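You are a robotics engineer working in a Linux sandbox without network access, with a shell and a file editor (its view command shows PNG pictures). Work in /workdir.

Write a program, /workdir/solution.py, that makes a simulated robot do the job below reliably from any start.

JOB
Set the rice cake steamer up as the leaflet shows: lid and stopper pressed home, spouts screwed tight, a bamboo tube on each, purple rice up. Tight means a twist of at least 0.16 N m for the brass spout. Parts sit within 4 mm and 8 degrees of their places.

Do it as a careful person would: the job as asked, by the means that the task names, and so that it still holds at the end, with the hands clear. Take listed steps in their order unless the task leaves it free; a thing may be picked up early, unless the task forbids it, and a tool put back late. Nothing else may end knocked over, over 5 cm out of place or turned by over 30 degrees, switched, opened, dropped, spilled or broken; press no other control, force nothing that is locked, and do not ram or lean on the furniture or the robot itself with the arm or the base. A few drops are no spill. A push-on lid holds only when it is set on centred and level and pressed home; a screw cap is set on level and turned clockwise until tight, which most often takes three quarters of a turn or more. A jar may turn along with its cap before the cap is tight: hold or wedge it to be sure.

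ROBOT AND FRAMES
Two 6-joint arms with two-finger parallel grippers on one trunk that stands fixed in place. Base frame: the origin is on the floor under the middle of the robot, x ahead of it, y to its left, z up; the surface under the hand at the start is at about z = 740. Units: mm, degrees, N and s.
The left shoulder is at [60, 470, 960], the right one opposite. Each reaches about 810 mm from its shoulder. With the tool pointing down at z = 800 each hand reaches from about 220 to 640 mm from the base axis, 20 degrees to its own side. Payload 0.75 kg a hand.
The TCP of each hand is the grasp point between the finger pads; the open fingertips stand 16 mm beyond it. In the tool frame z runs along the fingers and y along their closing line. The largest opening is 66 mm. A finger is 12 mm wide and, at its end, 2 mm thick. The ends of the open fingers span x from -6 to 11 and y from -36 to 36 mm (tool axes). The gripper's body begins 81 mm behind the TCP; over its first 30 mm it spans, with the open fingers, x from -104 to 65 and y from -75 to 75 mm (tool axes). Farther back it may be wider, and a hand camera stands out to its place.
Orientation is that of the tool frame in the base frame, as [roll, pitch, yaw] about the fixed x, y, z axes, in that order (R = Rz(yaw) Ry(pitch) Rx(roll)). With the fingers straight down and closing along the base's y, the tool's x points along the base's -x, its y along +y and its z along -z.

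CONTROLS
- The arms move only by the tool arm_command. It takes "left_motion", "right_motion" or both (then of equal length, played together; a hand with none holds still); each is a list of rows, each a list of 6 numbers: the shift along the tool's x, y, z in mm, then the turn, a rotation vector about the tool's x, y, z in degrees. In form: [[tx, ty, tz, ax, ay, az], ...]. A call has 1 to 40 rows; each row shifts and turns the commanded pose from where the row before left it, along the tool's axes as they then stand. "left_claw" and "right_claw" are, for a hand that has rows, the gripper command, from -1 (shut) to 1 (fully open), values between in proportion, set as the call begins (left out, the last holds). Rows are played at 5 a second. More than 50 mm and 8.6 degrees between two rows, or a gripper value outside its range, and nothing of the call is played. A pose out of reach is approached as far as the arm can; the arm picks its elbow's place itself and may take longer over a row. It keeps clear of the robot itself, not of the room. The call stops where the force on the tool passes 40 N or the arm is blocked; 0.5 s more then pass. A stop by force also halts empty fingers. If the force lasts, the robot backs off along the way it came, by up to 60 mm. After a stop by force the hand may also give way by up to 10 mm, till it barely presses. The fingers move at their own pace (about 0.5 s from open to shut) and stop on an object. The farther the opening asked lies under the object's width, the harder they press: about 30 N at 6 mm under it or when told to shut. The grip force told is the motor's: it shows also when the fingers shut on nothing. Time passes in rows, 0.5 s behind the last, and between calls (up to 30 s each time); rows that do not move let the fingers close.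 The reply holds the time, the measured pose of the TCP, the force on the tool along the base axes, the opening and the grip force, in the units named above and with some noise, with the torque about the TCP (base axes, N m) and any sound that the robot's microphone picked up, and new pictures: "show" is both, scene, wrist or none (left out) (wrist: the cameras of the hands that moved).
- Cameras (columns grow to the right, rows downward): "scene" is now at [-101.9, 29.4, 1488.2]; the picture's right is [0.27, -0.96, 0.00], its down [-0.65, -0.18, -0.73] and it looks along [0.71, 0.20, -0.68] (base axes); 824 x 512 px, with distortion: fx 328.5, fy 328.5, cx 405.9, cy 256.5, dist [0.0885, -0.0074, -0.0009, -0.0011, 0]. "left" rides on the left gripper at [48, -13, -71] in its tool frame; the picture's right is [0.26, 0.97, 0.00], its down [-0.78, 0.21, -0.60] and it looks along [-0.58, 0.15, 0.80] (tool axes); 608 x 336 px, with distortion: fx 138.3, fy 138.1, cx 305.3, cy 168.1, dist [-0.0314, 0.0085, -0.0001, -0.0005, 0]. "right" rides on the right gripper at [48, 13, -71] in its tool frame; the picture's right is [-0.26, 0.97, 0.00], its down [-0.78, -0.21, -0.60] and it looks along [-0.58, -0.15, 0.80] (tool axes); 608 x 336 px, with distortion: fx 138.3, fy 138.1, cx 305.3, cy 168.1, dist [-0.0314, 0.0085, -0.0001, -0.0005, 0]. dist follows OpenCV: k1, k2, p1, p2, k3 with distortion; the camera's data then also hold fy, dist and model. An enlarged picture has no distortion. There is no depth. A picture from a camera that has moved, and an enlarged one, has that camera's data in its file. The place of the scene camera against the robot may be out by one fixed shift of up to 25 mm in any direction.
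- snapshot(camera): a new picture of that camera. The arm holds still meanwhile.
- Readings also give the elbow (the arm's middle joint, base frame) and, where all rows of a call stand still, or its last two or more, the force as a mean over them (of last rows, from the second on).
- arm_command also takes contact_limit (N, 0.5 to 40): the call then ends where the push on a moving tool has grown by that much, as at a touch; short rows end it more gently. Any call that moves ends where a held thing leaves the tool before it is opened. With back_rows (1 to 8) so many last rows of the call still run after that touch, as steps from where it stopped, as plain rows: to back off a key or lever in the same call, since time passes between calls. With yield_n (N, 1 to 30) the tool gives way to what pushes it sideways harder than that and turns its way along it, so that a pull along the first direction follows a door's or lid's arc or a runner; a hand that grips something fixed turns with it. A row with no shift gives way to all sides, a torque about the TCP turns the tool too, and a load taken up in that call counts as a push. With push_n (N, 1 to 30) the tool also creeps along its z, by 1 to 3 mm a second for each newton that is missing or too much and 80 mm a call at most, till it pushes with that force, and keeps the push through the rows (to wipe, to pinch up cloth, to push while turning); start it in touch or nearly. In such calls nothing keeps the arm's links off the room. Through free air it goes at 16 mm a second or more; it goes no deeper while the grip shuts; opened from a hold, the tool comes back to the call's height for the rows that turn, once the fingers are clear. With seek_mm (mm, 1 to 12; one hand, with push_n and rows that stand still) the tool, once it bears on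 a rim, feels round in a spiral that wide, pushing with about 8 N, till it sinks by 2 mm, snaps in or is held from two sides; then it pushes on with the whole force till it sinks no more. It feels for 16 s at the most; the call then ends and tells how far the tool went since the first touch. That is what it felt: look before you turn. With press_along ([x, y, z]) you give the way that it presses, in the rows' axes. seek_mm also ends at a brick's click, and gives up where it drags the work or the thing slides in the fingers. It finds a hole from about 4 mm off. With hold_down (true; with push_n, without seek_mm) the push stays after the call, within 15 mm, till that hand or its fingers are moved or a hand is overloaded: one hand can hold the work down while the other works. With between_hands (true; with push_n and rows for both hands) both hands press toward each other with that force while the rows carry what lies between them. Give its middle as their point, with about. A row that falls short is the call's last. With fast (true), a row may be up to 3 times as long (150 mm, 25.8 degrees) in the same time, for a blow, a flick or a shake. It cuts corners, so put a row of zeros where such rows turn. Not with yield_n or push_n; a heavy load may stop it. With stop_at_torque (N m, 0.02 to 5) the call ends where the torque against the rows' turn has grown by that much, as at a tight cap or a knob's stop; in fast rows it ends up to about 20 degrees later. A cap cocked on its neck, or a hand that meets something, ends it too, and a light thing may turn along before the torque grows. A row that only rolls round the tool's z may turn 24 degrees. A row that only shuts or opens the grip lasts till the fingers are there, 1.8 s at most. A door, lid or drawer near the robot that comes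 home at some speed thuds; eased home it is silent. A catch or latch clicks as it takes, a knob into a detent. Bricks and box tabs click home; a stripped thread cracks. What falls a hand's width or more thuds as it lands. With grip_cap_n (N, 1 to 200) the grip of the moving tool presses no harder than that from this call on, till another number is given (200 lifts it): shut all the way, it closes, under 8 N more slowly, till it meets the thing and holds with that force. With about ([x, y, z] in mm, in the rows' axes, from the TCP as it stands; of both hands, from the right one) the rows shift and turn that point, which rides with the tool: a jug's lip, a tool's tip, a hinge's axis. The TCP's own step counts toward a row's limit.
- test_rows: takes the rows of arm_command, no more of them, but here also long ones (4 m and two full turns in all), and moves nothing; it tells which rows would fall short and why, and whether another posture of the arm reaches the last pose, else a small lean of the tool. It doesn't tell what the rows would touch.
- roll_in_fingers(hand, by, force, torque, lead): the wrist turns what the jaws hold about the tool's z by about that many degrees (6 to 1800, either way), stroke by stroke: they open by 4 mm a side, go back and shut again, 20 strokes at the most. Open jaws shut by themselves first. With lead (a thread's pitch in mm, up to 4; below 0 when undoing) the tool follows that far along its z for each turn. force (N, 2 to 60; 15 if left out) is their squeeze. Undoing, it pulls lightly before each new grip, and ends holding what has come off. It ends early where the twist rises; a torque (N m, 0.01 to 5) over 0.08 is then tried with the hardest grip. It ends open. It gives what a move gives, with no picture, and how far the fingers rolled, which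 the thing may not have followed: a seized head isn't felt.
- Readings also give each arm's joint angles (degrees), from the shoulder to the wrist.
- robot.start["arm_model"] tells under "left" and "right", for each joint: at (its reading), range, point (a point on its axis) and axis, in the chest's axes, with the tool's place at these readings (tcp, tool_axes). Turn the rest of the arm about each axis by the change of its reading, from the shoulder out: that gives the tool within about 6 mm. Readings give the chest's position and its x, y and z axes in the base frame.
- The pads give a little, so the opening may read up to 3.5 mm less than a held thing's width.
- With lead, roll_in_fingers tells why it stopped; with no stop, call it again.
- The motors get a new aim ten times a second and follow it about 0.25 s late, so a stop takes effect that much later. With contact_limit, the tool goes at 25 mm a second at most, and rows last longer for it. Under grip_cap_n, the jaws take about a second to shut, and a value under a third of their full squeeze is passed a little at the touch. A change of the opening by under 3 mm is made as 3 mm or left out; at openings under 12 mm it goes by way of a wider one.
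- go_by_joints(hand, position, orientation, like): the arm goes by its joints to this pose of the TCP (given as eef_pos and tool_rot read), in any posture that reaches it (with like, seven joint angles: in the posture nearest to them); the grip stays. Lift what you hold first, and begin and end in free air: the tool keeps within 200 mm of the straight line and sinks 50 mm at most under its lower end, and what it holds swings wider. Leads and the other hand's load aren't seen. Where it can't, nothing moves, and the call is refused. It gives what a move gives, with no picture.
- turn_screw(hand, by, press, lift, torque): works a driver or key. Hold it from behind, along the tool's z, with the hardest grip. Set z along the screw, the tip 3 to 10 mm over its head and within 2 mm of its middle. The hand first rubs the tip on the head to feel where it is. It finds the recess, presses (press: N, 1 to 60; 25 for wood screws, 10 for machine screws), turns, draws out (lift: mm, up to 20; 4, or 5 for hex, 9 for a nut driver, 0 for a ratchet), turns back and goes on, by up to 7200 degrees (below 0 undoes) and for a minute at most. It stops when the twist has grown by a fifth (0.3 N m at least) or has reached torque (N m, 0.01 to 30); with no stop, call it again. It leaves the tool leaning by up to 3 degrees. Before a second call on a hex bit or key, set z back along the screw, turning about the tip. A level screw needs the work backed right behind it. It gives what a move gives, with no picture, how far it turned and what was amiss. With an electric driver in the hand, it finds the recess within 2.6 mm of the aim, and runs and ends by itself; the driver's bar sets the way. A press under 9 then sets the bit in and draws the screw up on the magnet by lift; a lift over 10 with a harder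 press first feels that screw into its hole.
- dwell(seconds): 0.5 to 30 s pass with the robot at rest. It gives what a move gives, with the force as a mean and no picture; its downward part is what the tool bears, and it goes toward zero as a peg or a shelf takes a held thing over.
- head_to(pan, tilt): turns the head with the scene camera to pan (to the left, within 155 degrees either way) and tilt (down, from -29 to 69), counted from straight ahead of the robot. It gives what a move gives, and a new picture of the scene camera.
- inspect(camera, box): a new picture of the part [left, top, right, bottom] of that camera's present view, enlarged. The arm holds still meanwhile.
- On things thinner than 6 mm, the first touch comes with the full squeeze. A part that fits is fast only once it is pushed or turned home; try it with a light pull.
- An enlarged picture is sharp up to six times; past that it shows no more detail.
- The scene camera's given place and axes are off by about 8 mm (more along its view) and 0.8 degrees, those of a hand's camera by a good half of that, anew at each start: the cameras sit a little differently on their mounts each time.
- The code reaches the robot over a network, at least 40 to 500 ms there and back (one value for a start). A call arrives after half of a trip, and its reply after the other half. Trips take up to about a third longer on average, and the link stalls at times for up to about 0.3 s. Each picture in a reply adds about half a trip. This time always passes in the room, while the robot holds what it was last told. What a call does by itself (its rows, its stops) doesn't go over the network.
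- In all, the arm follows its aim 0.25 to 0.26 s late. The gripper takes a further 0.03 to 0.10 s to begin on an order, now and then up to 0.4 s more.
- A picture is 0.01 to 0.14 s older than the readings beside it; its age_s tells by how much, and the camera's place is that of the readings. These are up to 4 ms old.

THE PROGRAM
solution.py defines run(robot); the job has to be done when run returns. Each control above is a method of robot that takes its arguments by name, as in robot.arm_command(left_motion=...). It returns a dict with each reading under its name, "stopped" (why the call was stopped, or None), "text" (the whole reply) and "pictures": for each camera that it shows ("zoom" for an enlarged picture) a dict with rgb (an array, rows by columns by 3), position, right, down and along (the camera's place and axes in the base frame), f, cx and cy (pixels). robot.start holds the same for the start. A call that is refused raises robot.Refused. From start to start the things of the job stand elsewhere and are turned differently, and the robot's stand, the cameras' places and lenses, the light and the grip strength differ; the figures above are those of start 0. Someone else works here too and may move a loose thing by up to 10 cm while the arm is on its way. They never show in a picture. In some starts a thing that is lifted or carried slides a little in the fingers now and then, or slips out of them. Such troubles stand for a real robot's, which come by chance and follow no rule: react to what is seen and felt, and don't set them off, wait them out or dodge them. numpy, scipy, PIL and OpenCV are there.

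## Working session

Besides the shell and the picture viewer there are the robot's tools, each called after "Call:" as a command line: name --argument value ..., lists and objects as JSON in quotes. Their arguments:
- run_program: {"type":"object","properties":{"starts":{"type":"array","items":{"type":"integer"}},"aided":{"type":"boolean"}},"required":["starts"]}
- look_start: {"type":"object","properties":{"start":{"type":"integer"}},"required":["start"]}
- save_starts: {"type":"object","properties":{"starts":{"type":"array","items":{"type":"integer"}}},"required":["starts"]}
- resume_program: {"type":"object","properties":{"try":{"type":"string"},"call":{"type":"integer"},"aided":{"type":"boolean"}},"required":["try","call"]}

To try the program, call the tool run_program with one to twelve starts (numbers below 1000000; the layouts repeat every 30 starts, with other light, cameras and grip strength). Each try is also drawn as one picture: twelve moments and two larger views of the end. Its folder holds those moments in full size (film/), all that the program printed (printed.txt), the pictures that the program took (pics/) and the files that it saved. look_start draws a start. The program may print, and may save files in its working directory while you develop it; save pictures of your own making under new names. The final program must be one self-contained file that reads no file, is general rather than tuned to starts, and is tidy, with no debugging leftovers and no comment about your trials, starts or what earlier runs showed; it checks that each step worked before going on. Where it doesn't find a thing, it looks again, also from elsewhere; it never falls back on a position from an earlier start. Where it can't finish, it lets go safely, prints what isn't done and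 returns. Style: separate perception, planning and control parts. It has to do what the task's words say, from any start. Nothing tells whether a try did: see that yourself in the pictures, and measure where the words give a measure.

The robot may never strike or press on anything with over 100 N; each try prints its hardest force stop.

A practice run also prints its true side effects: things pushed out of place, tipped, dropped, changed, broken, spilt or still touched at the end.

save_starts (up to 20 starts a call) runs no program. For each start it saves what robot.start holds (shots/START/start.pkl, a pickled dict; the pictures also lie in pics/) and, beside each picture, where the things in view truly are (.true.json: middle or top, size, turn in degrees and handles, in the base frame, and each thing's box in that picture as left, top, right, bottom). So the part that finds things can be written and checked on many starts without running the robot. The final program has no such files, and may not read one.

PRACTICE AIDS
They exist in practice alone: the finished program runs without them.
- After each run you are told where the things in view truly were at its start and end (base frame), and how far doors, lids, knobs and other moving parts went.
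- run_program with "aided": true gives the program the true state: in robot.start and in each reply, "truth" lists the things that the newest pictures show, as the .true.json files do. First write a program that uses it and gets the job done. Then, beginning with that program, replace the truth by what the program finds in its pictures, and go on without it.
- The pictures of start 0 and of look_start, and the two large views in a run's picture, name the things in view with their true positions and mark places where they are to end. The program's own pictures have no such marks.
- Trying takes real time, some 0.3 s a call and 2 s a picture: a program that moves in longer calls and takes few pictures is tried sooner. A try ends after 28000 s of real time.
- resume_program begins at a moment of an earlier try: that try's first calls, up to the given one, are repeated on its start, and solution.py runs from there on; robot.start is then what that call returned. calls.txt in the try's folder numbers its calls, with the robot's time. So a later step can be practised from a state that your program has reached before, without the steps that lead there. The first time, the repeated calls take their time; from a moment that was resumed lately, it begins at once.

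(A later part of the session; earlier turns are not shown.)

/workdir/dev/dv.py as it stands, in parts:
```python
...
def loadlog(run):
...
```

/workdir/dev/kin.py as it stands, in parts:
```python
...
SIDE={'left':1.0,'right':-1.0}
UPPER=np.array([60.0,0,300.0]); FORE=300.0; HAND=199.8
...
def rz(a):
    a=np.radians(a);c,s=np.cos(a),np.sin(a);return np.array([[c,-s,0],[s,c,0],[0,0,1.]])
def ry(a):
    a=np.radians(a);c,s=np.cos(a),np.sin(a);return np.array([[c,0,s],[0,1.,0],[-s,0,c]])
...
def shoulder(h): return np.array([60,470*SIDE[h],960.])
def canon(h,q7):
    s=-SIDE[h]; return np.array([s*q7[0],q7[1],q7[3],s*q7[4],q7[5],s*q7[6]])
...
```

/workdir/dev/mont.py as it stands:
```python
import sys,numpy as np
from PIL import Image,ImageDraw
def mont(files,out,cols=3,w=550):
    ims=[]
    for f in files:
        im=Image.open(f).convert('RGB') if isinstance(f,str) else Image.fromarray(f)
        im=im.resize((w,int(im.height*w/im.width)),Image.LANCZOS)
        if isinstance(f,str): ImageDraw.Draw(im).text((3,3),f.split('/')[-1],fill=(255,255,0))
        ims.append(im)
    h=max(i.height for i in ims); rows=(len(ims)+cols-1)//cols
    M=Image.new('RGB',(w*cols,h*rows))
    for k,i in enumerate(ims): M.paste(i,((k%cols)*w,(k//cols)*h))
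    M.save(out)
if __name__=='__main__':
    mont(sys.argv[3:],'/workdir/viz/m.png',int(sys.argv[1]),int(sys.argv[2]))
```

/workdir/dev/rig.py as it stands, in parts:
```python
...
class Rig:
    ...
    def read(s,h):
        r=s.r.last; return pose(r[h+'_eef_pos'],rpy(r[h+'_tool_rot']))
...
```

```bash
cd /workdir; cat dev/vis.py dev/shapes.py dev/dv.py
```

```text
import cv2
class Frame:
    """A pose in a tree of poses; sigma (mm x3, degrees x3, own axes) says how far a fit may move it."""
    def __init__(s,T,parent=None,sigma=None):
        s.T=np.array(T,float); s.parent=parent; s.sigma=sigma
    def world(s): return s.T if s.parent is None else s.parent.world()@s.T
    def chain(s): return [s]+(s.parent.chain() if s.parent else [])
class View:
    def __init__(s,pic,frame=None):
        s.rgb=pic['rgb']; s.h,s.w=s.rgb.shape[:2]
        s.f=np.array([pic['f'],pic.get('fy',pic['f'])]); s.c=np.array([pic['cx'],pic['cy']]); s.dist=pic.get('dist')
        s.told=cam_pose(pic); s.frame=frame or Frame(s.told)
        s.img=cv2.GaussianBlur(np.log(s.rgb.astype(np.float32)+12),(0,0),0.9)
    def lens(s,Pc):
        z=np.maximum(Pc[...,2:],1e-3); n=Pc[...,:2]/z
        if s.dist is not None:
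            k1,k2,p1,p2,k3=s.dist; x,y=n[...,0],n[...,1]; r2=np.minimum(x*x+y*y,9); g=1+r2*(k1+r2*(k2+r2*k3))
            n=np.stack([x*g+2*p1*x*y+p2*(r2+2*x*x),y*g+p1*(r2+2*y*y)+2*p2*x*y],-1)
        return n*s.f+s.c
    def project(s,P): return s.lens(apply(inv(s.frame.world()),P))
    def rays(s,uv):
        uv=np.asarray(uv,float); n=(uv-s.c)/s.f
        for _ in range(12 if s.dist is not None else 0):
            n=n+(uv-s.lens(np.concatenate([n,np.ones_like(n[...,:1])],-1)))/s.f*0.7
        return np.concatenate([n,np.ones_like(n[...,:1])],-1)@s.frame.world()[:3,:3].T
    def on_plane(s,uv,z):
        d=s.rays(uv); e=s.frame.world()[:3,3]; return e+d*((z-e[2])/d[...,2:])
    def inside(s,uv,m=3): return (uv[...,0]>m)&(uv[...,1]>m)&(uv[...,0]<s.w-1-m)&(uv[...,1]<s.h-1-m)
def apply(T,P): return np.asarray(P,float)@T[:3,:3].T+T[:3,3]
def cam_pose(pic):
    U,_,V=np.linalg.svd(np.array([pic['right'],pic['down'],pic['along']],float).T)
    return pose(pic['position'],U@V)
class Body:
    def __init__(s,profile,rings,at=(0,0)):
        s.p=np.array(profile,float); s.rings=rings; s.at=np.array([*at,0.])
    def contour(s,eye,step):
        e=eye-s.at; P=[];D=[]
        for r,z in s.rings:
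            a=np.linspace(0,2*np.pi,int(np.clip(2*np.pi*r/step,12,160)),endpoint=False); c,n=np.cos(a),np.sin(a)
            P.append(np.stack([r*c,r*n,z+0*a],1)); D.append(np.stack([-n,c,0*a],1))
        rho,phi=np.hypot(e[0],e[1]),np.arctan2(e[1],e[0])
        for (r0,z0),(r1,z1) in zip(s.p[:-1],s.p[1:]):
            dr,dz=r1-r0,z1-z0; L=np.hypot(dr,dz)
            if dz<1e-6 or L<step: continue
            k=(dz*r0-dr*(z0-e[2]))/(dz*rho+1e-9)
            if abs(k)>0.98: continue
            m=int(min(L/step,40)); t=(np.arange(m)+0.5)[:,None]/m
            for a in phi+np.arccos(k)*np.array([1,-1]):
                u=np.array([np.cos(a),np.sin(a),0]); d=u*dr+[0,0,dz]
                P.append(u*r0+[0,0,z0]+t*d); D.append(np.tile(d/L,(m,1)))
        if not P: return np.zeros((0,3)),np.zeros((0,3))
        return np.vstack(P)+s.at,np.vstack(D)
    def hides(s,P,eye,grow):
        P=P-s.at; d=eye-s.at-P; d[:,2][np.abs(d[:,2])<1e-6]=1e-6
        out=np.zeros(len(P),bool); t0=0.7/np.linalg.norm(d,axis=1)
        for (r0,z0),(r1,z1) in zip(s.p[:-1],s.p[1:]):
            if z1-z0<1e-6: continue
            ta,tb=(z0-P[:,2])/d[:,2],(z1-P[:,2])/d[:,2]
            lo,hi=np.maximum(np.minimum(ta,tb),t0),np.minimum(np.maximum(ta,tb),1)
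            k=(r1-r0)/(z1-z0); ra=r0+grow+k*(P[:,2]-z0); rb=k*d[:,2]
            A=d[:,0]**2+d[:,1]**2-rb**2; B=P[:,0]*d[:,0]+P[:,1]*d[:,1]-ra*rb; C=P[:,0]**2+P[:,1]**2-ra**2
            tm=np.clip(-B/np.where(np.abs(A)<1e-9,1e-9,A),lo,hi)
            out|=(lo<hi)&(np.min([t*(A*t+2*B)+C for t in (lo,hi,tm)],0)<0)
        return out
class Thing(Frame):
    def __init__(s,shape,T,parent=None,sigma=None):
        super().__init__(T,parent,sigma); s.shape=shape
    def hides(s,P,eye,grow=1.0):
        W=inv(s.world()); P,eye=apply(W,P),apply(W,eye)
        return np.any([b.hides(P,eye,grow) for b in s.shape],0)
    def contour(s,view,others=(),px=4):
        W=s.world(); eye=view.frame.world()[:3,3]; e=apply(inv(W),eye)
        step=px*np.linalg.norm(e)/view.f[0]
        P,D=map(np.vstack,zip(*[b.contour(e,step) for b in s.shape]))
        P,D=apply(W,P),D@W[:3,:3].T
        ok=view.inside(view.project(P))&(apply(inv(view.frame.world()),P)[:,2]>10); P,D=P[ok],D[ok]
        ok=~s.hides(P,eye,-0.05)
        for o in others:
            if o is not s: ok&=~o.hides(P,eye)
        return P[ok],D[ok]
def normals(view,P,D):
    uv=view.project(P); t=view.project(P+0.05*D)-uv; t/=np.linalg.norm(t,axis=1,keepdims=True)+1e-12
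    return uv,t,np.stack([-t[:,1],t[:,0]],1)
def edges(view,uv,t,n,reach,keep=4):
    """Strongest edges along each normal: their offsets (px) and strengths (0..1)."""
    s=np.arange(-reach-1.5,reach+1.6,0.5)
    g=0
    for k in (-1.5,0,1.5):
        xy=(uv[:,None]+k*t[:,None]+s[None,:,None]*n[:,None]).astype(np.float32)
        g=g+cv2.remap(view.img,xy[...,0],xy[...,1],cv2.INTER_CUBIC,borderMode=cv2.BORDER_REPLICATE)/3
    m=np.linalg.norm(g[:,2:]-g[:,:-2],axis=2); s=s[2:-2]
    a,b,c=m[:,:-2],m[:,1:-1],m[:,2:]
    pk=np.where((b>a)&(b>=c),b,0); off=s+0.25*(a-c)/np.minimum(a-2*b+c,-1e-9)
    i=np.argsort(-pk,1)[:,:keep]; pk=np.take_along_axis(pk,i,1); off=np.take_along_axis(off,i,1)
    return np.where(pk>0,off,0),pk**2/(pk**2+0.07**2)
def fit(pairs,free,others=(),scales=(8,5,3,2,1.2,0.8,0.8)):
    col={id(f):6*i for i,f in enumerate(free)}; N=6*len(free)
    prior=np.concatenate([1/np.maximum(np.array(f.sigma,float),1e-3)**2 for f in free]); moved=np.zeros(N)
    for sc in scales:
        Js,offs,ws,own=[],[],[],[]
        for k,(view,thing) in enumerate(pairs):
            P,D=thing.contour(view,others)
            if len(P)==0: continue
            uv,t,n=normals(view,P,D); off,w=edges(view,uv,t,n,int(2.5*sc+1))
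            G=np.stack([((view.project(P+0.05*e)-uv)*n).sum(1)/0.05 for e in np.eye(3)],1)
            J=np.zeros((len(P),N))
            for sign,leaf in ((1,thing),(-1,view.frame)):
                for f in leaf.chain():
                    if id(f) in col:
                        W=f.world(); c=col[id(f)]
                        J[:,c:c+3]+=sign*G@W[:3,:3]; J[:,c+3:c+6]+=sign*np.radians(np.cross(P-W[:3,3],G)@W[:3,:3])
            Js.append(J);offs.append(off);ws.append(w);own.append(np.full(len(P),k))
        if not Js: return np.zeros(len(pairs))
        J,off,w,own=np.vstack(Js),np.vstack(offs),np.vstack(ws),np.concatenate(own); x=np.zeros(N)
        for _ in range(8):
            p=w*np.exp(-0.5*((off-(J@x)[:,None])/sc)**2); tot=p.sum(1); aim=(p*off).sum(1)/(tot+1e-9); k=tot/(tot+0.15)/(4*sc*sc)
            H=J.T@(J*k[:,None])+np.diag(prior)
            x=np.linalg.solve(H,J.T@(k*aim)-prior*moved)
        moved+=x
        for f in free:
            d=x[col[id(f)]:][:6]; f.T=f.T@pose(d[:3],rexp(d[3:]))
    hit=(w*np.exp(-0.5*((off-(J@x)[:,None])/1.0)**2)).max(1)
    return np.array([hit[own==k].mean() if np.any(own==k) else 0 for k in range(len(pairs))])
LID=[Body([(73,0),(73,9.5),(81,9.5),(81,12),(13.7,12),(13.7,40)],[(81,12),(81,9.5),(13.7,12),(13.7,40),(9,39.5)])]+[Body([(6.6,12),(6.6,20.5),(5,22.4)],[(3.8,22.4),(6.6,12)],at=55.2*rz(90+a)[:2,0]) for a in (0,120,240)]
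BOILER=[Body([(75,0),(77.8,3),(77.8,105)],[(77.8,105),(75.3,105),(76,0),(78.5,31),(78.5,64)])]
CORK=[Body([(8,0),(9.2,12),(13.6,12),(14,14),(14,25),(11,29)],[(11,29),(14,25),(13.6,12),(8,0)])]
SPOUT=[Body([(15,0),(15,12),(10.6,12),(10.6,31.5),(7.6,40)],[(15,0),(15,12),(10.6,12),(7.6,40),(5.6,40)])]
TUBE=[Body([(16.5,0),(16.5,42),(18.3,43),(18.3,116.5),(16.5,117.5),(16.5,150)],[(16.5,0),(18.3,42),(16.5,117.5),(16.5,150),(12,150)])]
class Rim:
    def __init__(s,a=120,b=135,top=14,low=2): s.a,s.b,s.top,s.low=a,b,top,low
    def contour(s,eye,step):
        P=[];D=[]
        for k,(a,b) in enumerate([(s.a,s.b),(s.b,s.a)]*2):
            n,d=rz(90*k)[:,0],rz(90*k)[:,1]; t=np.linspace(-b+20,b-20,int(np.clip(b/step,6,40)))[:,None]
            P.append(n*a+t*d+[0,0,s.low if eye@n>a+20 else s.top]); D.append(d+0*t)
        return np.vstack(P),np.vstack(D)
    def hides(s,P,eye,grow): return np.zeros(len(P),bool)
TRAY=[Rim()]
def from_truth(o):
    c=np.array(o['centre']); n=o['name']; Rm=rz(o['yaw'])@ry(o['tilt'] if o['tilt']>3 else 0)
    if 'tray' in n: return Thing(TRAY,pose([c[0],c[1],740],Rm))
    sh,h={'steamer boiler':(BOILER,52),'steamer lid':(LID,20),'cork stopper':(CORK,14),'brass spout':(SPOUT,20),'bamboo tube':(TUBE,75)}.get(n,(None,0))
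    if sh: return Thing(sh,pose(c-h*Rm[:,2],Rm))
CAM={}
import json,glob,pickle,sys,os
from PIL import Image
sys.path.insert(0,'/workdir/dev')
from mont import mont
np.set_printoptions(precision=2,suppress=True,linewidth=200)
def loadpic(f):
    d=json.load(open(f[:-4]+'.json')); d={k:(np.array(v) if isinstance(v,list) else v) for k,v in d.items()}
    d['rgb']=np.array(Image.open(f).convert('RGB')); d['file']=f; return d
def loadlog(run):
    L=[]
    with open(run+'/log.pkl','rb') as f:
        while True:
            try: L.append(pickle.load(f))
            except EOFError: break
    files=sorted(glob.glob(run+'/pics/*.png')); k=0; last=None
    for n,kw,d in L:
        if 'left_eef_pos' in d: last=d
        d['state']=last
        names=list(d['pictures'])
        grp=files[k:k+len(names)]; k+=len(names)
        for nm in names:
            d['pictures'][nm]['file']=[f for f in grp if f.endswith(nm+'.png')][0]
    return L
def draw(view,things,others=(),z=2,gain=1.0,crop=None):
    im=cv2.resize(np.clip(view.rgb*gain,0,255).astype(np.uint8),None,fx=z,fy=z,interpolation=cv2.INTER_CUBIC); U=[]
    for t in things:
        P,D=t.contour(view,others)
        uv=view.project(P); U.append(uv)
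        for u,v in uv: im[int((v+.5)*z),int((u+.5)*z)]=(0,255,255) if z>=1 else 0; cv2.circle(im,(int((u+.5)*z),int((v+.5)*z)),1 if z>1 else 0,(0,255,255),-1)
    if crop is not None:
        U=np.vstack(U)*z; a=np.maximum(U.min(0)-crop,0).astype(int); b=(U.max(0)+crop).astype(int); im=im[a[1]:b[1],a[0]:b[0]]
    return im
def resp(view,P,D):
    uv,t,n=normals(view,P,D); g=0
    for k in (-1.5,0,1.5):
        xy=(uv[:,None]+k*t[:,None]+np.array([-.5,.5])[None,:,None]*n[:,None]).astype(np.float32)
        g=g+cv2.remap(view.img,xy[...,0],xy[...,1],cv2.INTER_CUBIC,borderMode=cv2.BORDER_REPLICATE)/3
    m=np.linalg.norm(g[:,1]-g[:,0],axis=1); return m/(m+0.15)
def ringmap(pairs,rs,zs,at=[(0,0)]):
    "edge response of a circle (r,z), over the part not hidden by the model"
    M=np.zeros((len(zs),len(rs))); a=np.linspace(0,2*np.pi,90,endpoint=False); c,s=np.cos(a),np.sin(a)
    for i,z in enumerate(zs):
        for j,r in enumerate(rs):
            acc=[]
            for v,t in pairs:
                W=t.world(); eye=v.frame.world()[:3,3]
                P=np.vstack([apply(W,np.stack([r*c+o[0],r*s+o[1],z+0*a],1)) for o in at]); D=np.tile(np.stack([-s,c,0*a],1)@W[:3,:3].T,(len(at),1))
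                ok=v.inside(v.project(P))&~t.hides(P+(eye-P)/np.linalg.norm(eye-P,axis=1,keepdims=True)*2.5,eye,-0.5)
                if ok.any(): acc.append(resp(v,P[ok],D[ok]))
            M[i,j]=np.concatenate(acc).mean() if acc else 0
    return M
def tune(make,dims,pairs,rounds=3,fixed=(),steps=(-.8,-.4,-.2,0,.2,.4,.8)):
    def score(d):
        sh=make(**d); S=0
        for v,t in pairs:
            t.shape=sh; P,D=t.contour(v); S+=resp(v,P,D).mean()
        return S/len(pairs)
    for it in range(rounds):
        for k in dims:
            if k in fixed: continue
            sc=[score({**dims,k:dims[k]+s}) for s in steps]; dims[k]=round(dims[k]+steps[int(np.argmax(sc))],2)
        score(dims)
        for v,t in pairs: fit([(v,t)],[t],scales=(2,1.2,.8,.8))
        print(round(score(dims),3),dims)
    return dims
def shift_search(view,thing,reach=40,others=()):
    P,D=thing.contour(view,others); uv,t,n=normals(view,P,D)
    img=cv2.GaussianBlur(view.img,(0,0),1.2); gx=cv2.Sobel(img,-1,1,0)/8; gy=cv2.Sobel(img,-1,0,1)/8
    r=np.arange(-reach,reach+1,2); S=np.zeros((len(r),len(r)))
    for p,nn in list(zip(uv,n))[::max(1,len(uv)//150)]:
        x=np.clip(np.round(p[0]+r).astype(int),0,view.w-1); y=np.clip(np.round(p[1]+r).astype(int),0,view.h-1)
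        m=np.linalg.norm(gx[np.ix_(y,x)]*nn[0]+gy[np.ix_(y,x)]*nn[1],axis=2); S+=m/(m+0.06)
    i,j=np.unravel_index(S.argmax(),S.shape); c=uv.mean(0); e=view.frame.world()[:3,3]
    a,b=view.rays(c),view.rays(c+[r[j],r[i]]); z=(P.mean(0)-e)@view.frame.world()[:3,2]
    thing.T[:3,3]+=(b-a)*z
```

```bash
cd /workdir; cat dev/a3.py dev/a5.py dev/e3.py; cat shots/0/pics/*scene*.true.json | head -80; ls shots/0 shots/0/pics
```

```text
for f in ('kin','vis','dv','shapes'): exec(open(f'/workdir/dev/{f}.py').read())
from scipy.optimize import least_squares
out=pickle.load(open('cal.pkl','rb'))
def torques(h,q):
    S=shoulder(h); R=rz(q[0])@ry(q[1]); e=S+R@UPPER; R2=R@ry(q[2]); w=e+R2[:,2]*FORE; R3=R2@rz(q[3]); R4=R3@ry(q[4]); R5=R4@rz(q[5])
    ms=[(0.8,(S+e)/2+(e-S)*.2,1),(0.75,e+(w-e)*.55,2),(0.8,w+R5@[-10,0,75],5)]
    ax=[(1,S,R[:,1]),(2,e,R[:,1]),(3,w,R2[:,2]),(4,w,R3[:,1]),(5,w,R4[:,2])]
    return np.array([0]+[sum(np.cross(p-o,[0,0,-9.81*m])@a/1000 for m,p,k in ms if k>=j) for j,o,a in ax])
for run in ['006_start6','006_start2','006_start3','006_start9']:
  for h in SIDE:
    D=[o for o in out if o[0]==run and o[1]==h]
    if len(D)<10: continue
    def model(x,q): return pose(x[18:21])@fk(h,q+x[:6]+x[6:12]*torques(h,q))@pose(x[12:15],rexp(x[15:18]))
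    def res(x):
        return np.array([[*(M[:3,3]-o[4][:3,3]),*(3*rlog(M[:3,:3]@o[4][:3,:3].T))] for o in D for M in [model(x,o[2])]])
    for name,sig in (('off',[3]*6+[1e-3]*6+[4]*3+[.5]*3+[1e-3]*3),('off+sag',[3]*6+[1e-3,.3,.5,2,2,2]+[4]*3+[.5]*3+[1e-3]*3),('all',[3]*6+[1e-3,.3,.5,2,2,2]+[4]*3+[3]*3+[10]*3)):
        r=least_squares(lambda x:np.r_[res(x).ravel(),x/np.array(sig)],np.zeros(21),loss='soft_l1')
        e=np.abs(res(r.x)); print(run,h,name,'med',np.median(e,0)/[1,1,1,3,3,3],'\n    off',r.x[:6],'sag',r.x[7:12],'mount',r.x[12:18],'base',r.x[18:])
for f in ('kin','vis','dv','shapes'): exec(open(f'/workdir/dev/{f}.py').read())
MT={('006_start6','left'):[-2.1,-3,-3,.12,-.28,-.08],('006_start6','right'):[-2.6,-1.5,-8.5,.18,0,0],('006_start3','left'):[5.35,-.05,2,-.07,.32,-.05],('006_start3','right'):[5,-.4,-3.5,.39,0,-.05],('006_start9','left'):[2.45,-1.25,-.5,.3,-.23,-.05],('006_start2','left'):[.6,-3.2,0,.13,-.35,0]}
V=[]
for (run,h),m in MT.items():
    L=loadlog('/workdir/runs/'+run); s0=L[0][2]; mount=inv(pose(s0[h+'_eef_pos'],rpy(s0[h+'_tool_rot'])))@cam_pose(s0['pictures'][h])
    tool=Frame(pose(m[:3],rexp(m[3:])),sigma=[.7,.7,2,.1,.1,.2])
    for i,(n,kw,d) in enumerate(L[:-1]):
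        if n=='snapshot' and L[i+1][0]=='inspect' and kw['camera']==h:
            V.append((run,h,d['state'][h+'_finger_gap'],View(loadpic(d['pictures'][h]['file']),Frame(mount,tool)),View(loadpic(L[i+1][2]['pictures']['zoom']['file']),Frame(mount,tool)),tool))
v=[x for x in V if x[0]=='006_start3' and x[1]=='left'][0][3]; e=v.frame.world()[:3,3]; print(e)
def bp(p,k,val):
    d=v.rays(np.array([(p[0]-1)/3,90+(p[1]-1)/3])); return e+d*(val-e[k])/d[k]
for p in [(772,146),(773,182),(570,585),(575,267),(262,470),(510,640)]: print(p,bp(p,1,-33))
for p in [(1055,213),(1040,242),(1112,605),(1250,388),(1447,545),(1435,600)]: print(p,bp(p,1,33))
a=bp((1250,388),1,33); print(bp((1330,388),0,a[0]), bp((1626,585),0,bp((1447,545),1,33)[0]))
pickle.dump([(x[0],x[1],x[2]) for x in V],open('/tmp/x.pkl','wb'))
class Wire:
    def __init__(s,segs): s.segs=np.array(segs,float)
    def contour(s,eye,step):
        P=[];D=[]
        for a,b in s.segs:
            L=np.linalg.norm(b-a); m=int(np.clip(L/step,4,25)); t=(np.arange(m)[:,None]+.5)/m
            P.append(a+t*(b-a)); D.append(np.tile((b-a)/L,(m,1)))
        return np.vstack(P),np.vstack(D)
    def hides(s,P,eye,grow): return np.zeros(len(P),bool)
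def fingers(gap,x0,x1,yt,xa,ya,xb,yb,yo):
    S=[]
    for k in (1,-1):
        g=gap/2; A=np.array([x0,k*(g+yt),16]); B=np.array([x1,k*(g+yt),16]); B2=B+[0,k*yo,0]
        S+=[(A,[xa,k*(g+ya),-45]),(A,B),(B2,B2+.7*(np.array([xb,k*(g+yb),-42])-B2))]
    return [Wire(S)]
d=dict(x0=-.8,x1=8.2,yt=1,xa=-9,ya=0,xb=24.6,yb=13,yo=.5)
groups={}
for run,h,gap,raw,zoom,tool in V:
    if gap>20: groups.setdefault((run,h),[tool,tool.T.copy(),[]])[2].extend([(raw,gap),(zoom,gap)])
def pairs(g,d): return [(v,Thing(fingers(gap,**d),np.eye(4))) for v,gap in g[2]]
def score(d): return np.mean([resp(v,*t.contour(v)).mean() for g in groups.values() for v,t in pairs(g,d)])
for it in range(3):
    for g in groups.values():
        g[0].sigma=[3,3,3,.1,.1,.3]; fit(pairs(g,d),[g[0]],scales=(5,3,2,1,.7) if it<2 else (1.5,1,.7))
    for k in d:
        st=(-1.6,-.8,-.4,-.15,0,.15,.4,.8,1.6); d[k]=round(d[k]+st[int(np.argmax([score({**d,k:d[k]+s}) for s in st]))],2)
    print(round(score(d),3),d)

from scipy.optimize import least_squares
gs=list(groups.values()); names=list(d)+['gs','dz']
def segs(gap,p):
    q=dict(zip(names,p)); gs_=q.pop('gs'); dz=q.pop('dz'); S=fingers(gap*(1+gs_/100),**q)[0].segs; S[...,2]+=dz*(66-gap)/33; return S
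p=np.array([*d.values(),0,0.]); X=np.concatenate([p]+[np.r_[(D:=g[0].T@inv(g[1]))[:3,3],rlog(D[:3,:3])] for g in gs])
for rnd in range(4):
    obs=[]
    for i,g in enumerate(gs):
        m=X[len(p)+6*i:][:6]; g[0].T=pose(m[:3],rexp(m[3:]))@g[1]
        for v,gap in g[2]:
            for j,sg in enumerate(segs(gap,X[:len(p)])):
                P,D=Wire([sg]).contour(None,1.0); P,D=P[1:-1],D[1:-1]; uv,t,n=normals(v,P,D); ok=v.inside(uv,8)
                if ok.sum()<2: continue
                uv,t,n=uv[ok],t[ok],n[ok]; off,w=edges(v,uv,t,n,4,1); ok=w[:,0]>.7
                r=v.rays(uv+off*n)@v.frame.world()[:3,:3]
                obs.append((i,gap,j,r[ok]/np.linalg.norm(r[ok],axis=1,keepdims=True),v.frame.T))
    def res(X):
        out=[]; Ts=[pose(m[:3],rexp(m[3:]))@g[1] for i,g in enumerate(gs) for m in [X[len(p)+6*i:][:6]]]; C={}
        for i,gap,j,r,M in obs:
            if gap not in C: C[gap]=segs(gap,X[:len(p)])
            a,b=apply(inv(Ts[i]@M),C[gap][j]); n=np.cross(a,b); out.append(r@n/np.linalg.norm(n)*300)
        return np.concatenate(out+[X[len(p):]/np.tile([1,1,3,.07,.07,.2],len(gs))*2])
    r=least_squares(res,X,loss='soft_l1',f_scale=.5); X=r.x
    print(np.median(np.abs(r.fun)).round(3),dict(zip(names,X[:len(p)].round(2).tolist())))
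print(X[len(p):].reshape(-1,6))
for g in gs: print(g[0].T@g[2][0][0].frame.T@[0,0,0,1], rlog((g[0].T@g[2][0][0].frame.T)[:3,:3]))
HP=np.array([[x,y,z] for x in(-104,65) for y in(-75,75) for z in(-81,-130)]+[[0,40,16],[0,-40,16]],float)
def run(robot):
    g=Rig(robot); r=g.r; rng=np.random.default_rng(int(robot.start['left_eef_pos'][0]*10))
    park={'left':pose([330,520,1060],tool_R(head=10)),'right':pose([330,-520,1060],tool_R(head=-10))}
    for h in SIDE: jto(g,h,park[h])
    c=r.head_to(pan=0,tilt=50)['pictures']['scene']
    tr=r.last['truth']
    for o in tr:
        if o['name'] in('steamer boiler','green tray','blue tray'): look(g,'scene',o['centre'],170 if 'tray' in o['name'] else 100,c)
    bo=np.array(g.truth('steamer boiler')[0]['centre'])
    for h in SIDE:
        for claw in (1,0,-0.7):
            g.go(h,g.cmd[h],claw=claw,still=5); r.snapshot(camera=h); r.inspect(camera=h,box=[204,100,404,210])
        g.go(h,g.cmd[h],claw=1,still=3)
        n=0
        while n<16:
            p=bo+[rng.uniform(-130,60),SIDE[h]*rng.uniform(0,330),0]; p[2]=rng.uniform(890,990) if h=='left' else rng.uniform(925,1010)
            T=pose(p,tool_R(head=rng.uniform(-180,180),tilt=rng.choice([0,0,20,40,60]),roll=rng.uniform(-180,180)))
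            P=HP@T[:3,:3].T+p
            if P[:,2].min()<(875 if h=='left' and P[:,1].min()>bo[1]-120 else 915) or P[:,0].max()>bo[0]+130: continue
            cam=T[:3,:3]@np.array([-.58,0,.8])
            if cam[2]>-0.35: continue
            qs=[q for q in ik(h,T) if q[4]>20 and q[2]>35 and abs(q[3])<120]
            if not qs: continue
            q=qs[0]; q0=g.q(h); ok=True
            for t in np.linspace(0,1,20):
                M=fk(h,q0+t*(q-q0)); P=HP@M[:3,:3].T+M[:3,3]
                if P[:,2].min()<(870 if h=='left' and P[:,1].min()>bo[1]-120 else 912) or P[:,0].max()>bo[0]+150: ok=False
            if not ok: continue
            try: jgo(g,h,q)
            except robot.Refused as e: print('refused',e); continue
            r.snapshot(camera=h); n+=1
        jto(g,h,pose(g.cmd[h][:3,3]*[.9,1,0]+[0,0,1030],g.cmd[h][:3,:3])) if ik(h,pose(g.cmd[h][:3,3]*[.9,1,0]+[0,0,1030],g.cmd[h][:3,:3])) else 0
        try: jto(g,h,park[h])
        except robot.Refused as e:
            print('refused',e); jto(g,h,pose([330,SIDE[h]*250,1060],tool_R())); jto(g,h,park[h])
{"time_s": 0.0, "things": [{"name": "steamer boiler", "centre": [518.0, 73.0, 792.0], "size": [221.0, 157.0, 105.0], "yaw": -46.0, "tilt": 0, "foot_top_z": [740.0, 845.0], "box": [414, 261, 487, 329]}, {"name": "bamboo tube", "centre": [550.0, -135.0, 819.0], "size": [37.0, 37.0, 150.0], "yaw": 90.0, "tilt": 0, "foot_top_z": [744.0, 894.0], "box": [519, 270, 547, 317]}, {"name": "bamboo tube", "centre": [452.0, -292.0, 819.0], "size": [37.0, 37.0, 150.0], "yaw": -22.0, "tilt": 0, "foot_top_z": [744.0, 894.0], "box": [585, 314, 631, 365]}, {"name": "bamboo tube", "centre": [541.0, -229.0, 819.0], "size": [37.0, 37.0, 150.0], "yaw": 79.0, "tilt": 0, "foot_top_z": [744.0, 894.0], "box": [556, 279, 591, 328]},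 {"name": "steamer lid", "centre": [459.0, 338.0, 765.0], "size": [162.0, 162.0, 40.0], "yaw": 16.0, "tilt": 1, "foot_top_z": [743.0, 787.0], "box": [324, 279, 382, 323]}, {"name": "cork stopper", "centre": [571.0, 446.0, 758.0], "size": [28.0, 28.0, 29.0], "yaw": 57.0, "tilt": 0, "foot_top_z": [744.0, 773.0], "box": [330, 260, 340, 270]}, {"name": "brass spout", "centre": [425.0, -135.0, 764.0], "size": [30.0, 30.0, 40.0], "yaw": 90.0, "tilt": 0, "foot_top_z": [744.0, 784.0], "box": [519, 339, 533, 356]}, {"name": "brass spout", "centre": [449.0, -240.0, 757.0], "size": [30.0, 30.0, 40.0], "yaw": 178.0, "tilt": 102, "foot_top_z": [738.0, 775.0], "box": [565, 340, 580, 360]}, {"name": "brass spout", "centre": [604.0, -282.0, 757.0], "size": [30.0, 30.0, 40.0], "yaw": -92.0, "tilt": 102, "foot_top_z": [738.0, 775.0], "box": [579, 302, 593, 312]}, {"name": "green tray", "centre": [490.0, -205.0, 751.0], "size": [240.0, 270.0, 22.0], "yaw": -90.0, "tilt": 0, "foot_top_z": [740.0, 762.0], "box": [503, 287, 618, 399]}, {"name": "blue tray", "centre": [494.0, 399.0, 747.0], "size": [240.0, 270.0, 14.0], "yaw": -66.0, "tilt": 0, "foot_top_z": [740.0, 754.0], "box": [293, 253, 384, 331]}]}shots/0:
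pics
start.pkl

shots/0/pics:
000_left.json
000_left.png
000_left.true.json
000_right.json
000_right.png
000_right.true.json
000_scene.json
000_scene.png
000_scene.true.json
```

View /workdir/start0/pics/000_scene.png

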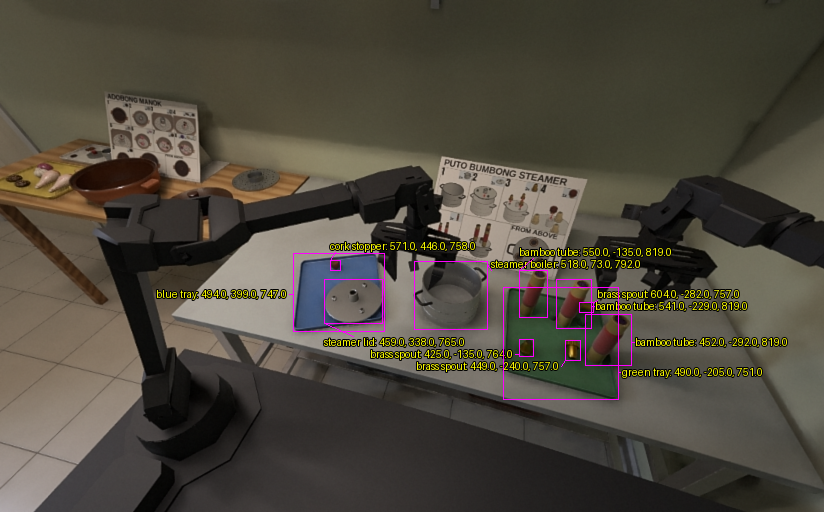

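```bash
cd /workdir; cat > /tmp/lay.py <<'E'
import json,glob
for s in range(20):
    T={}
    for f in glob.glob(f'shots/{s}/pics/*.true.json'):
        for o in json.load(open(f))['things']:
            T[(o['name'],tuple(o['centre']))]=o
    out=[]
    for n in ['steamer boiler','steamer lid','cork stopper','green tray','bamboo tube','brass spout']:
        for k,o in T.items():
            if k[0]==n: out.append(f"{n.split()[-1][:2]}({o['centre'][0]:.0f},{o['centre'][1]:.0f},{o['centre'][2]:.0f}|{o['yaw']:.0f}{'L' if o['tilt']>50 else ''}{'!!' if o['tilt']>120 else ''})")
    print(s,' '.join(out))
E
python3 /tmp/lay.py; ls runs runs/006_start6/pics | head -70; ls viz
```

```text
0 bo(518,73,792|-46) li(459,338,765|16) st(571,446,758|57) tr(490,-205,751|-90) tu(550,-135,819|90) tu(452,-292,819|-22) tu(541,-229,819|79) sp(425,-135,764|90) sp(449,-240,757|178L) sp(604,-282,757|-92L)
1 bo(531,62,792|153) li(429,352,764|-87) st(556,368,758|-73) tr(490,-205,751|-90) tu(550,-135,819|90) tu(519,-206,819|-164) tu(337,-308,815|13) sp(425,-135,764|90) sp(457,-214,757|-105L) sp(495,-284,757|136L)
2 bo(485,69,792|151) li(456,389,764|-101) st(571,350,758|0) tr(490,-205,751|-90) tu(550,-135,819|90) tu(588,-277,819|166) tu(438,-286,819|-49) sp(425,-135,764|90) sp(516,-290,757|-144L) sp(655,-223,753|43L)
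3 bo(523,79,792|8) li(447,358,764|-85) st(588,371,758|-157) tr(493,-269,751|-82) tu(543,-191,819|98) tu(604,-251,819|-7) tu(507,-327,819|-45) sp(419,-209,764|98) sp(378,-258,757|113L) sp(561,-355,757|-174L)
4 bo(424,-7,792|39) li(375,322,765|-26) st(542,302,758|-149) tr(458,-304,751|-92) tu(521,-236,819|88) tu(286,-361,815|142) tu(552,-339,819|114) sp(396,-231,764|88) sp(461,-321,757|3L) sp(348,-279,757|117L)
5 bo(476,39,792|-6) li(406,363,765|74) st(532,322,758|-97) tr(519,-249,751|-92) tu(581,-181,819|88) tu(512,-344,819|-48) tu(631,-261,819|91) sp(456,-177,764|88) sp(434,-228,757|49L) sp(451,-317,764|88)
6 bo(422,35,792|18) li(408,298,764|-178) st(520,359,758|-112) tr(390,-245,751|-87) tu(447,-172,819|93) tu(454,-340,819|167) tu(344,-259,819|82) sp(322,-178,764|93) sp(401,-326,757|46L) sp(505,-304,757|-35L)
7 bo(403,61,792|28) li(345,351,764|-35) st(495,293,758|36) tr(376,-229,751|-88) tu(434,-157,819|92) tu(394,-237,819|-35) tu(548,-328,815|159) sp(309,-161,764|92) sp(300,-277,757|105L) sp(493,-235,757|-77L)
8 bo(473,31,792|7) li(408,292,764|-150) st(551,317,758|-110) tr(470,-306,751|-86) tu(525,-233,819|94) tu(572,-366,819|33) tu(469,-377,819|40) sp(400,-240,764|94) sp(293,-389,753|49L) sp(492,-289,757|99L)
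9 bo(430,60,792|-24) li(404,353,764|98) st(524,373,758|-93) tr(362,-284,751|-93) tu(426,-217,819|87) tu(352,-347,819|163) tu(449,-325,819|8) sp(301,-210,764|87) sp(450,-267,757|111L) sp(348,-261,757|79L)
10 bo(515,33,792|172) li(440,365,764|-84) st(567,339,758|96) tr(481,-262,751|-86) tu(536,-188,819|94) tu(474,-303,819|-161) tu(635,-266,815|-163) sp(412,-196,764|94) sp(468,-234,757|61L) sp(599,-342,757|105L)
11 bo(366,52,792|154) li(341,362,764|-11) st(489,365,758|-171) tr(383,-232,751|-96) tu(450,-168,819|84) tu(405,-246,819|-111) tu(525,-341,815|-179) sp(325,-155,764|84) sp(315,-279,757|-96L) sp(362,-319,757|66L)
12 bo(479,49,792|160) li(444,334,764|-101) st(601,317,758|36) tr(496,-286,751|-96) tu(563,-223,819|84) tu(407,-262,819|52) tu(482,-354,819|-70) sp(439,-210,764|84) sp(468,-296,757|172L) sp(588,-291,757|54L)
13 bo(471,17,792|-176) li(477,307,765|100) st(533,440,758|-7) tr(500,-267,751|-80) tu(547,-188,819|100) tu(553,-289,819|-82) tu(561,-352,819|14) sp(424,-209,764|100) sp(482,-334,757|-22L) sp(352,-345,753|37L)
14 bo(516,-18,792|18) li(527,322,764|-14) st(659,342,758|-85) tr(539,-279,751|-92) tu(601,-210,819|88) tu(603,-324,819|-94) tu(572,-363,819|-139) sp(476,-207,764|88) sp(428,-315,757|76L) sp(537,-281,757|73L)
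15 bo(414,-22,792|-86) li(399,275,764|-100) st(522,264,758|96) tr(453,-301,751|-79) tu(498,-221,819|101) tu(510,-318,819|-167) tu(449,-280,819|-43) sp(376,-245,764|101) sp(368,-417,757|-26L) sp(346,-326,757|-90L)
16 bo(477,33,792|139) li(458,323,765|165) st(601,354,758|-9) tr(490,-255,751|-90) tu(550,-185,819|90) tu(643,-356,815|86) tu(489,-227,819|-63) sp(425,-185,764|90) sp(495,-338,757|-161L) sp(339,-318,753|-73L)
17 bo(436,77,792|160) li(403,402,764|-172) st(527,333,758|84) tr(422,-196,751|-97) tu(490,-134,819|83) tu(396,-179,819|116) tu(592,-203,815|-88) sp(366,-118,764|83) sp(445,-301,757|-174L) sp(327,-245,757|-26L)
18 bo(499,20,792|-158) li(442,277,764|-3) st(571,300,758|157) tr(490,-255,751|-90) tu(550,-185,819|90) tu(489,-294,819|154) tu(555,-355,819|-159) sp(425,-185,764|90) sp(647,-268,753|102L) sp(493,-227,757|169L)
19 bo(426,77,792|141) li(383,398,764|-93) st(505,408,758|5) tr(440,-205,751|-90) tu(500,-135,819|90) tu(446,-294,819|170) tu(600,-261,815|12) sp(375,-135,764|90) sp(309,-346,753|57L) sp(453,-182,757|-5L)
runs:
002_start0
003_start0
004_start0
005_start0
006_start2
006_start3
006_start6
006_start9
007_start2
007_start9

runs/006_start6/pics:
000_left.json
000_left.png
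000_right.json
000_right.png
000_scene.json
000_scene.png
003_scene.json
003_scene.png
004_zoom.json
004_zoom.png
005_zoom.json
005_zoom.png
006_zoom.json
006_zoom.png
008_left.json
008_left.png
009_zoom.json
009_zoom.png
012_left.json
012_left.png
013_zoom.json
013_zoom.png
015_left.json
015_left.png
016_zoom.json
016_zoom.png
020_left.json
020_left.png
023_left.json
023_left.png
025_left.json
025_left.png
027_left.json
027_left.png
030_left.json
030_left.png
032_left.json
032_left.png
035_left.json
035_left.png
037_left.json
037_left.png
040_left.json
040_left.png
042_left.json
042_left.png
045_left.json
045_left.png
047_left.json
047_left.png
050_left.json
050_left.png
052_left.json
052_left.png
054_left.json
054_left.png
057_left.json
m.png
ov0.png
ov12.png
ov16.png
ov4.png
ov8.png
```

```bash
cd /workdir; python3 dev/mont.py 2 800 runs/006_start6/pics/003_scene.png runs/006_start6/pics/004_zoom.png runs/006_start6/pics/005_zoom.png runs/006_start6/pics/006_zoom.png; ls runs/003_start0/pics runs/002_start0/pics
```

```text
runs/002_start0/pics:
000_left.json
000_left.png
000_right.json
000_right.png
000_scene.json
000_scene.png
001_zoom.json
001_zoom.png
002_zoom.json
002_zoom.png
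003_zoom.json
003_zoom.png
004_zoom.json
004_zoom.png

runs/003_start0/pics:
000_left.json
000_left.png
000_right.json
000_right.png
000_scene.json
000_scene.png
004_scene.json
004_scene.png
005_zoom.json
005_zoom.png
006_zoom.json
006_zoom.png
007_zoom.json
007_zoom.png
008_zoom.json
008_zoom.png
009_zoom.json
009_zoom.png
010_zoom.json
010_zoom.png
011_zoom.json
011_zoom.png
012_zoom.json
012_zoom.png
013_zoom.json
013_zoom.png
014_left.json
014_left.png
017_zoom.json
017_zoom.png
018_left.json
018_left.png
021_zoom.json
021_zoom.png
022_left.json
022_left.png
025_zoom.json
025_zoom.png
026_left.json
026_left.png
029_zoom.json
029_zoom.png
030_left.json
030_left.png
033_zoom.json
033_zoom.png
034_left.json
034_left.png
037_zoom.json
037_zoom.png
038_left.json
038_left.png
040_zoom.json
040_zoom.png
041_left.json
041_left.png
044_zoom.json
044_zoom.png
```

View /workdir/viz/m.png

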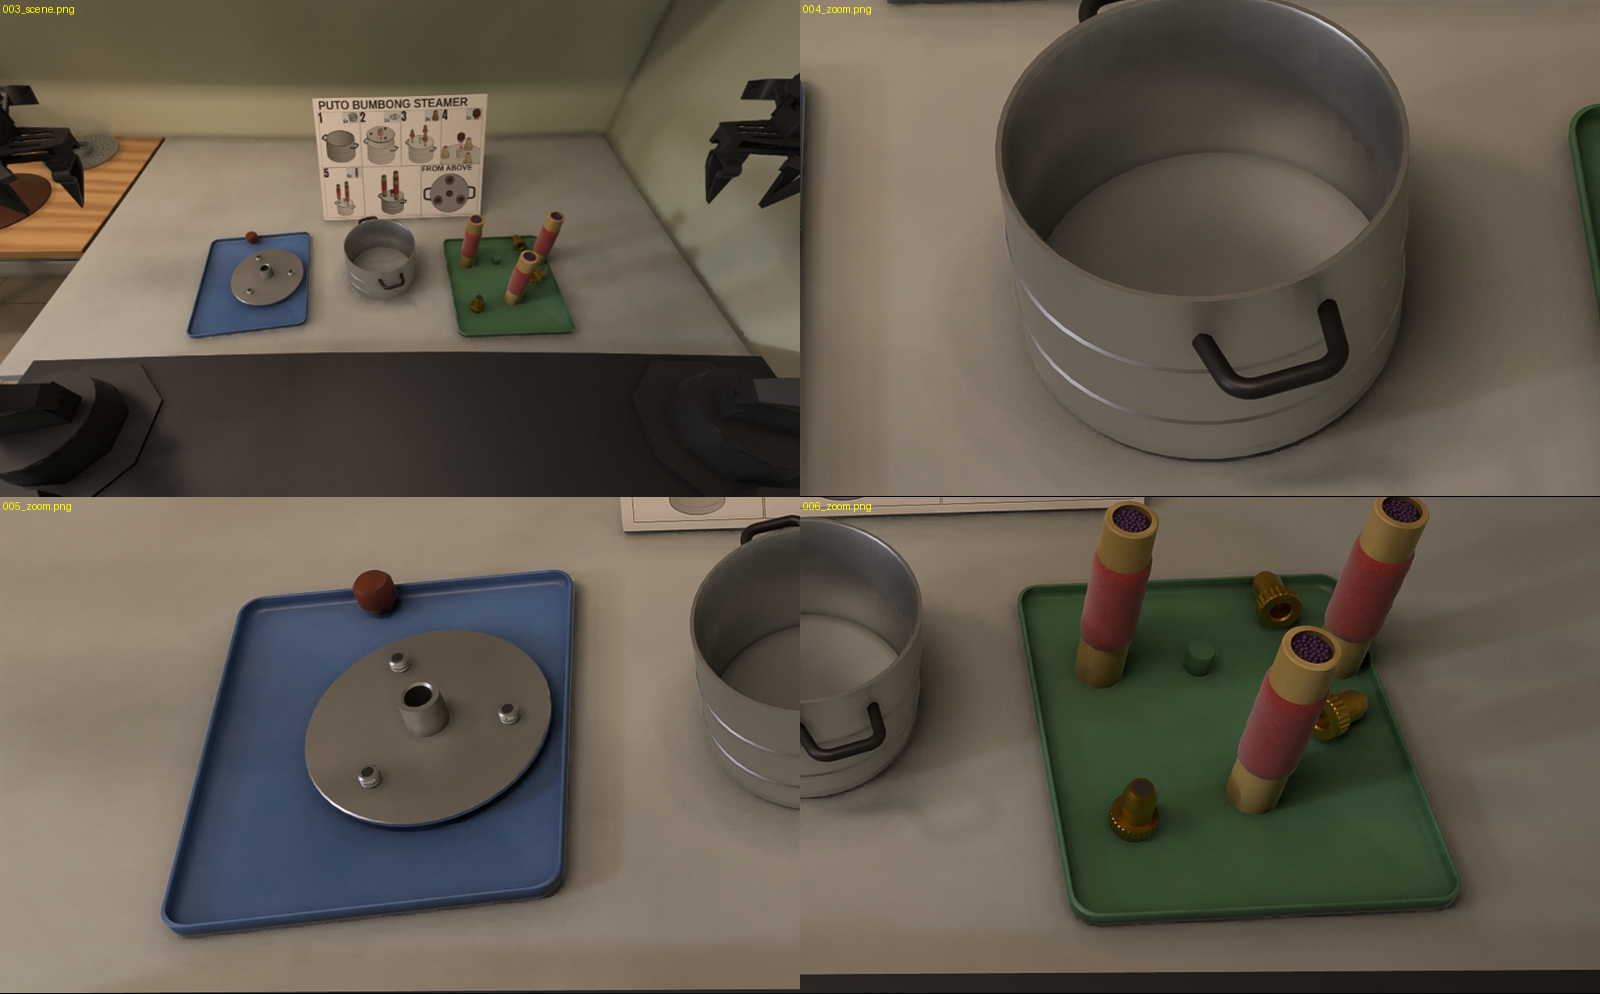

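```bash
cd /workdir/dev; cat > a7.py <<'E'
for f in ('kin','vis','dv','shapes'): exec(open(f'/workdir/dev/{f}.py').read())
def axes(h,q):
    S=shoulder(h); R=rz(q[0])@ry(q[1]); e=S+R@UPPER; R2=R@ry(q[2]); w=e+R2[:,2]*FORE; R3=R2@rz(q[3]); R4=R3@ry(q[4])
    return [(S,np.array([0,0,1.])),(S,R[:,1]),(e,R[:,1]),(w,R2[:,2]),(w,R3[:,1]),(w,R4[:,2])]
for run in ['006_start6','006_start3','006_start9','006_start2']:
  L=loadlog('/workdir/runs/'+run)
  for h in SIDE:
    X=[];Y=[]
    for n,kw,d in L:
        if n=='go_by_joints' and kw['hand']==h:
            q=canon(h,d[h+'_joint angles']); c=canon(h,kw['like']); p=np.array(d[h+'_eef_pos']); F=np.array(d[h+'_force']); T=np.array(d[h+'_ft_torque'])
            X.append(c-q); Y.append([(np.cross(p-o,F)/1000+T)@a for o,a in axes(h,q)])
    X=np.array(X);Y=np.array(Y)
    if len(X)>10:
        o=[np.polyfit(X[:,j],Y[:,j],1) for j in range(6)]
        print(run,h,'slope',np.array([a[0] for a in o]),'icpt',np.array([a[1] for a in o]),'res',np.array([np.std(Y[:,j]-np.polyval(o[j],X[:,j])) for j in range(6)]),'sd',Y.std(0))
print(L[5][2]['text'] if 'text' in L[5][2] else '')
print([l[2]['text'] for l in L if l[0]=='go_by_joints'][3])
E
timeout 100 python3 a7.py; cd ..; python3 dev/mont.py 3 530 runs/003_start0/pics/0{05,06,07,08,09,10,11,12,13}_zoom.png
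```

```text
006_start6 left slope [-0.18  0.06 -1.76 -0.09  0.86 -0.  ] icpt [ 0.01  0.33 -0.46 -0.01 -0.01 -0.  ] res [0.26 0.29 0.37 0.12 0.55 0.02] sd [0.26 0.29 1.03 0.12 0.61 0.02]
006_start6 right slope [-0.29  0.31 -1.98  0.03  0.76  0.  ] icpt [-0.08  0.52 -0.5  -0.02  0.02 -0.  ] res [0.19 0.21 0.36 0.09 0.57 0.02] sd [0.2  0.33 1.01 0.09 0.62 0.02]
006_start3 left slope [ 0.16  0.17 -2.4  -0.12  0.52 -0.01] icpt [ 0.    0.6  -0.52  0.    0.09  0.  ] res [0.23 0.4  0.48 0.11 0.88 0.02] sd [0.23 0.44 1.32 0.11 0.89 0.02]
006_start3 right slope [ 0.32  0.17 -1.84  0.08  0.93 -0.02] icpt [ 0.16  0.48 -0.54  0.03  0.26  0.  ] res [0.31 0.6  0.7  0.11 0.93 0.03] sd [0.31 0.63 1.39 0.11 1.   0.03]
006_start9 left slope [-0.11  0.03 -1.74  0.03  1.24 -0.02] icpt [-0.07  0.26 -0.32 -0.03  0.1   0.01] res [0.28 0.38 0.58 0.13 0.46 0.02] sd [0.28 0.38 1.09 0.13 0.63 0.02]
006_start2 left slope [-0.38  0.13 -1.76 -0.06  0.51 -0.01] icpt [-0.04  0.34 -0.45  0.    0.02 -0.  ] res [0.24 0.3  0.48 0.12 0.67 0.02] sd [0.26 0.32 1.14 0.12 0.71 0.02]
3.83 times; it has an f, cx and cy of its own
t: 17.5
left_eef_pos: [422.9, 376.9, 913.7]
left_tool_rot: [-163.6, 9.5, -120.6]
left_force: [1.9, -1.5, 0.6]
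left_ft_torque: [0.06, 0.08, 0.0]
left_finger_gap: 66.1
left_grip_force: 0.0
left_joint angles: [17.0, -0.5, 0.0, 122.3, -7.7, 40.3, 80.1]
left_elbow: [114.0, 452.9, 1261.0]
right_eef_pos: [331.1, -519.9, 1053.4]
right_tool_rot: [-179.9, -1.5, 169.8]
right_force: [2.0, -0.1, 0.8]
right_ft_torque: [0.02, 0.07, 0.02]
right_finger_gap: 66.1
right_grip_force: 0.0
right_joint angles: [-10.3, -14.8, 0.0, 107.1, -0.1, 89.2, -0.2]
right_elbow: [40.8, -467.3, 1265.1]
chest position: [-0.0, -0.0, 959.9]
chest axes: [[1.0, 0.0, 0.0], [0.0, 1.0, 0.0], [0.0, 0.0, 1.0]]
head pan, tilt: [0.0, 50.0]
```

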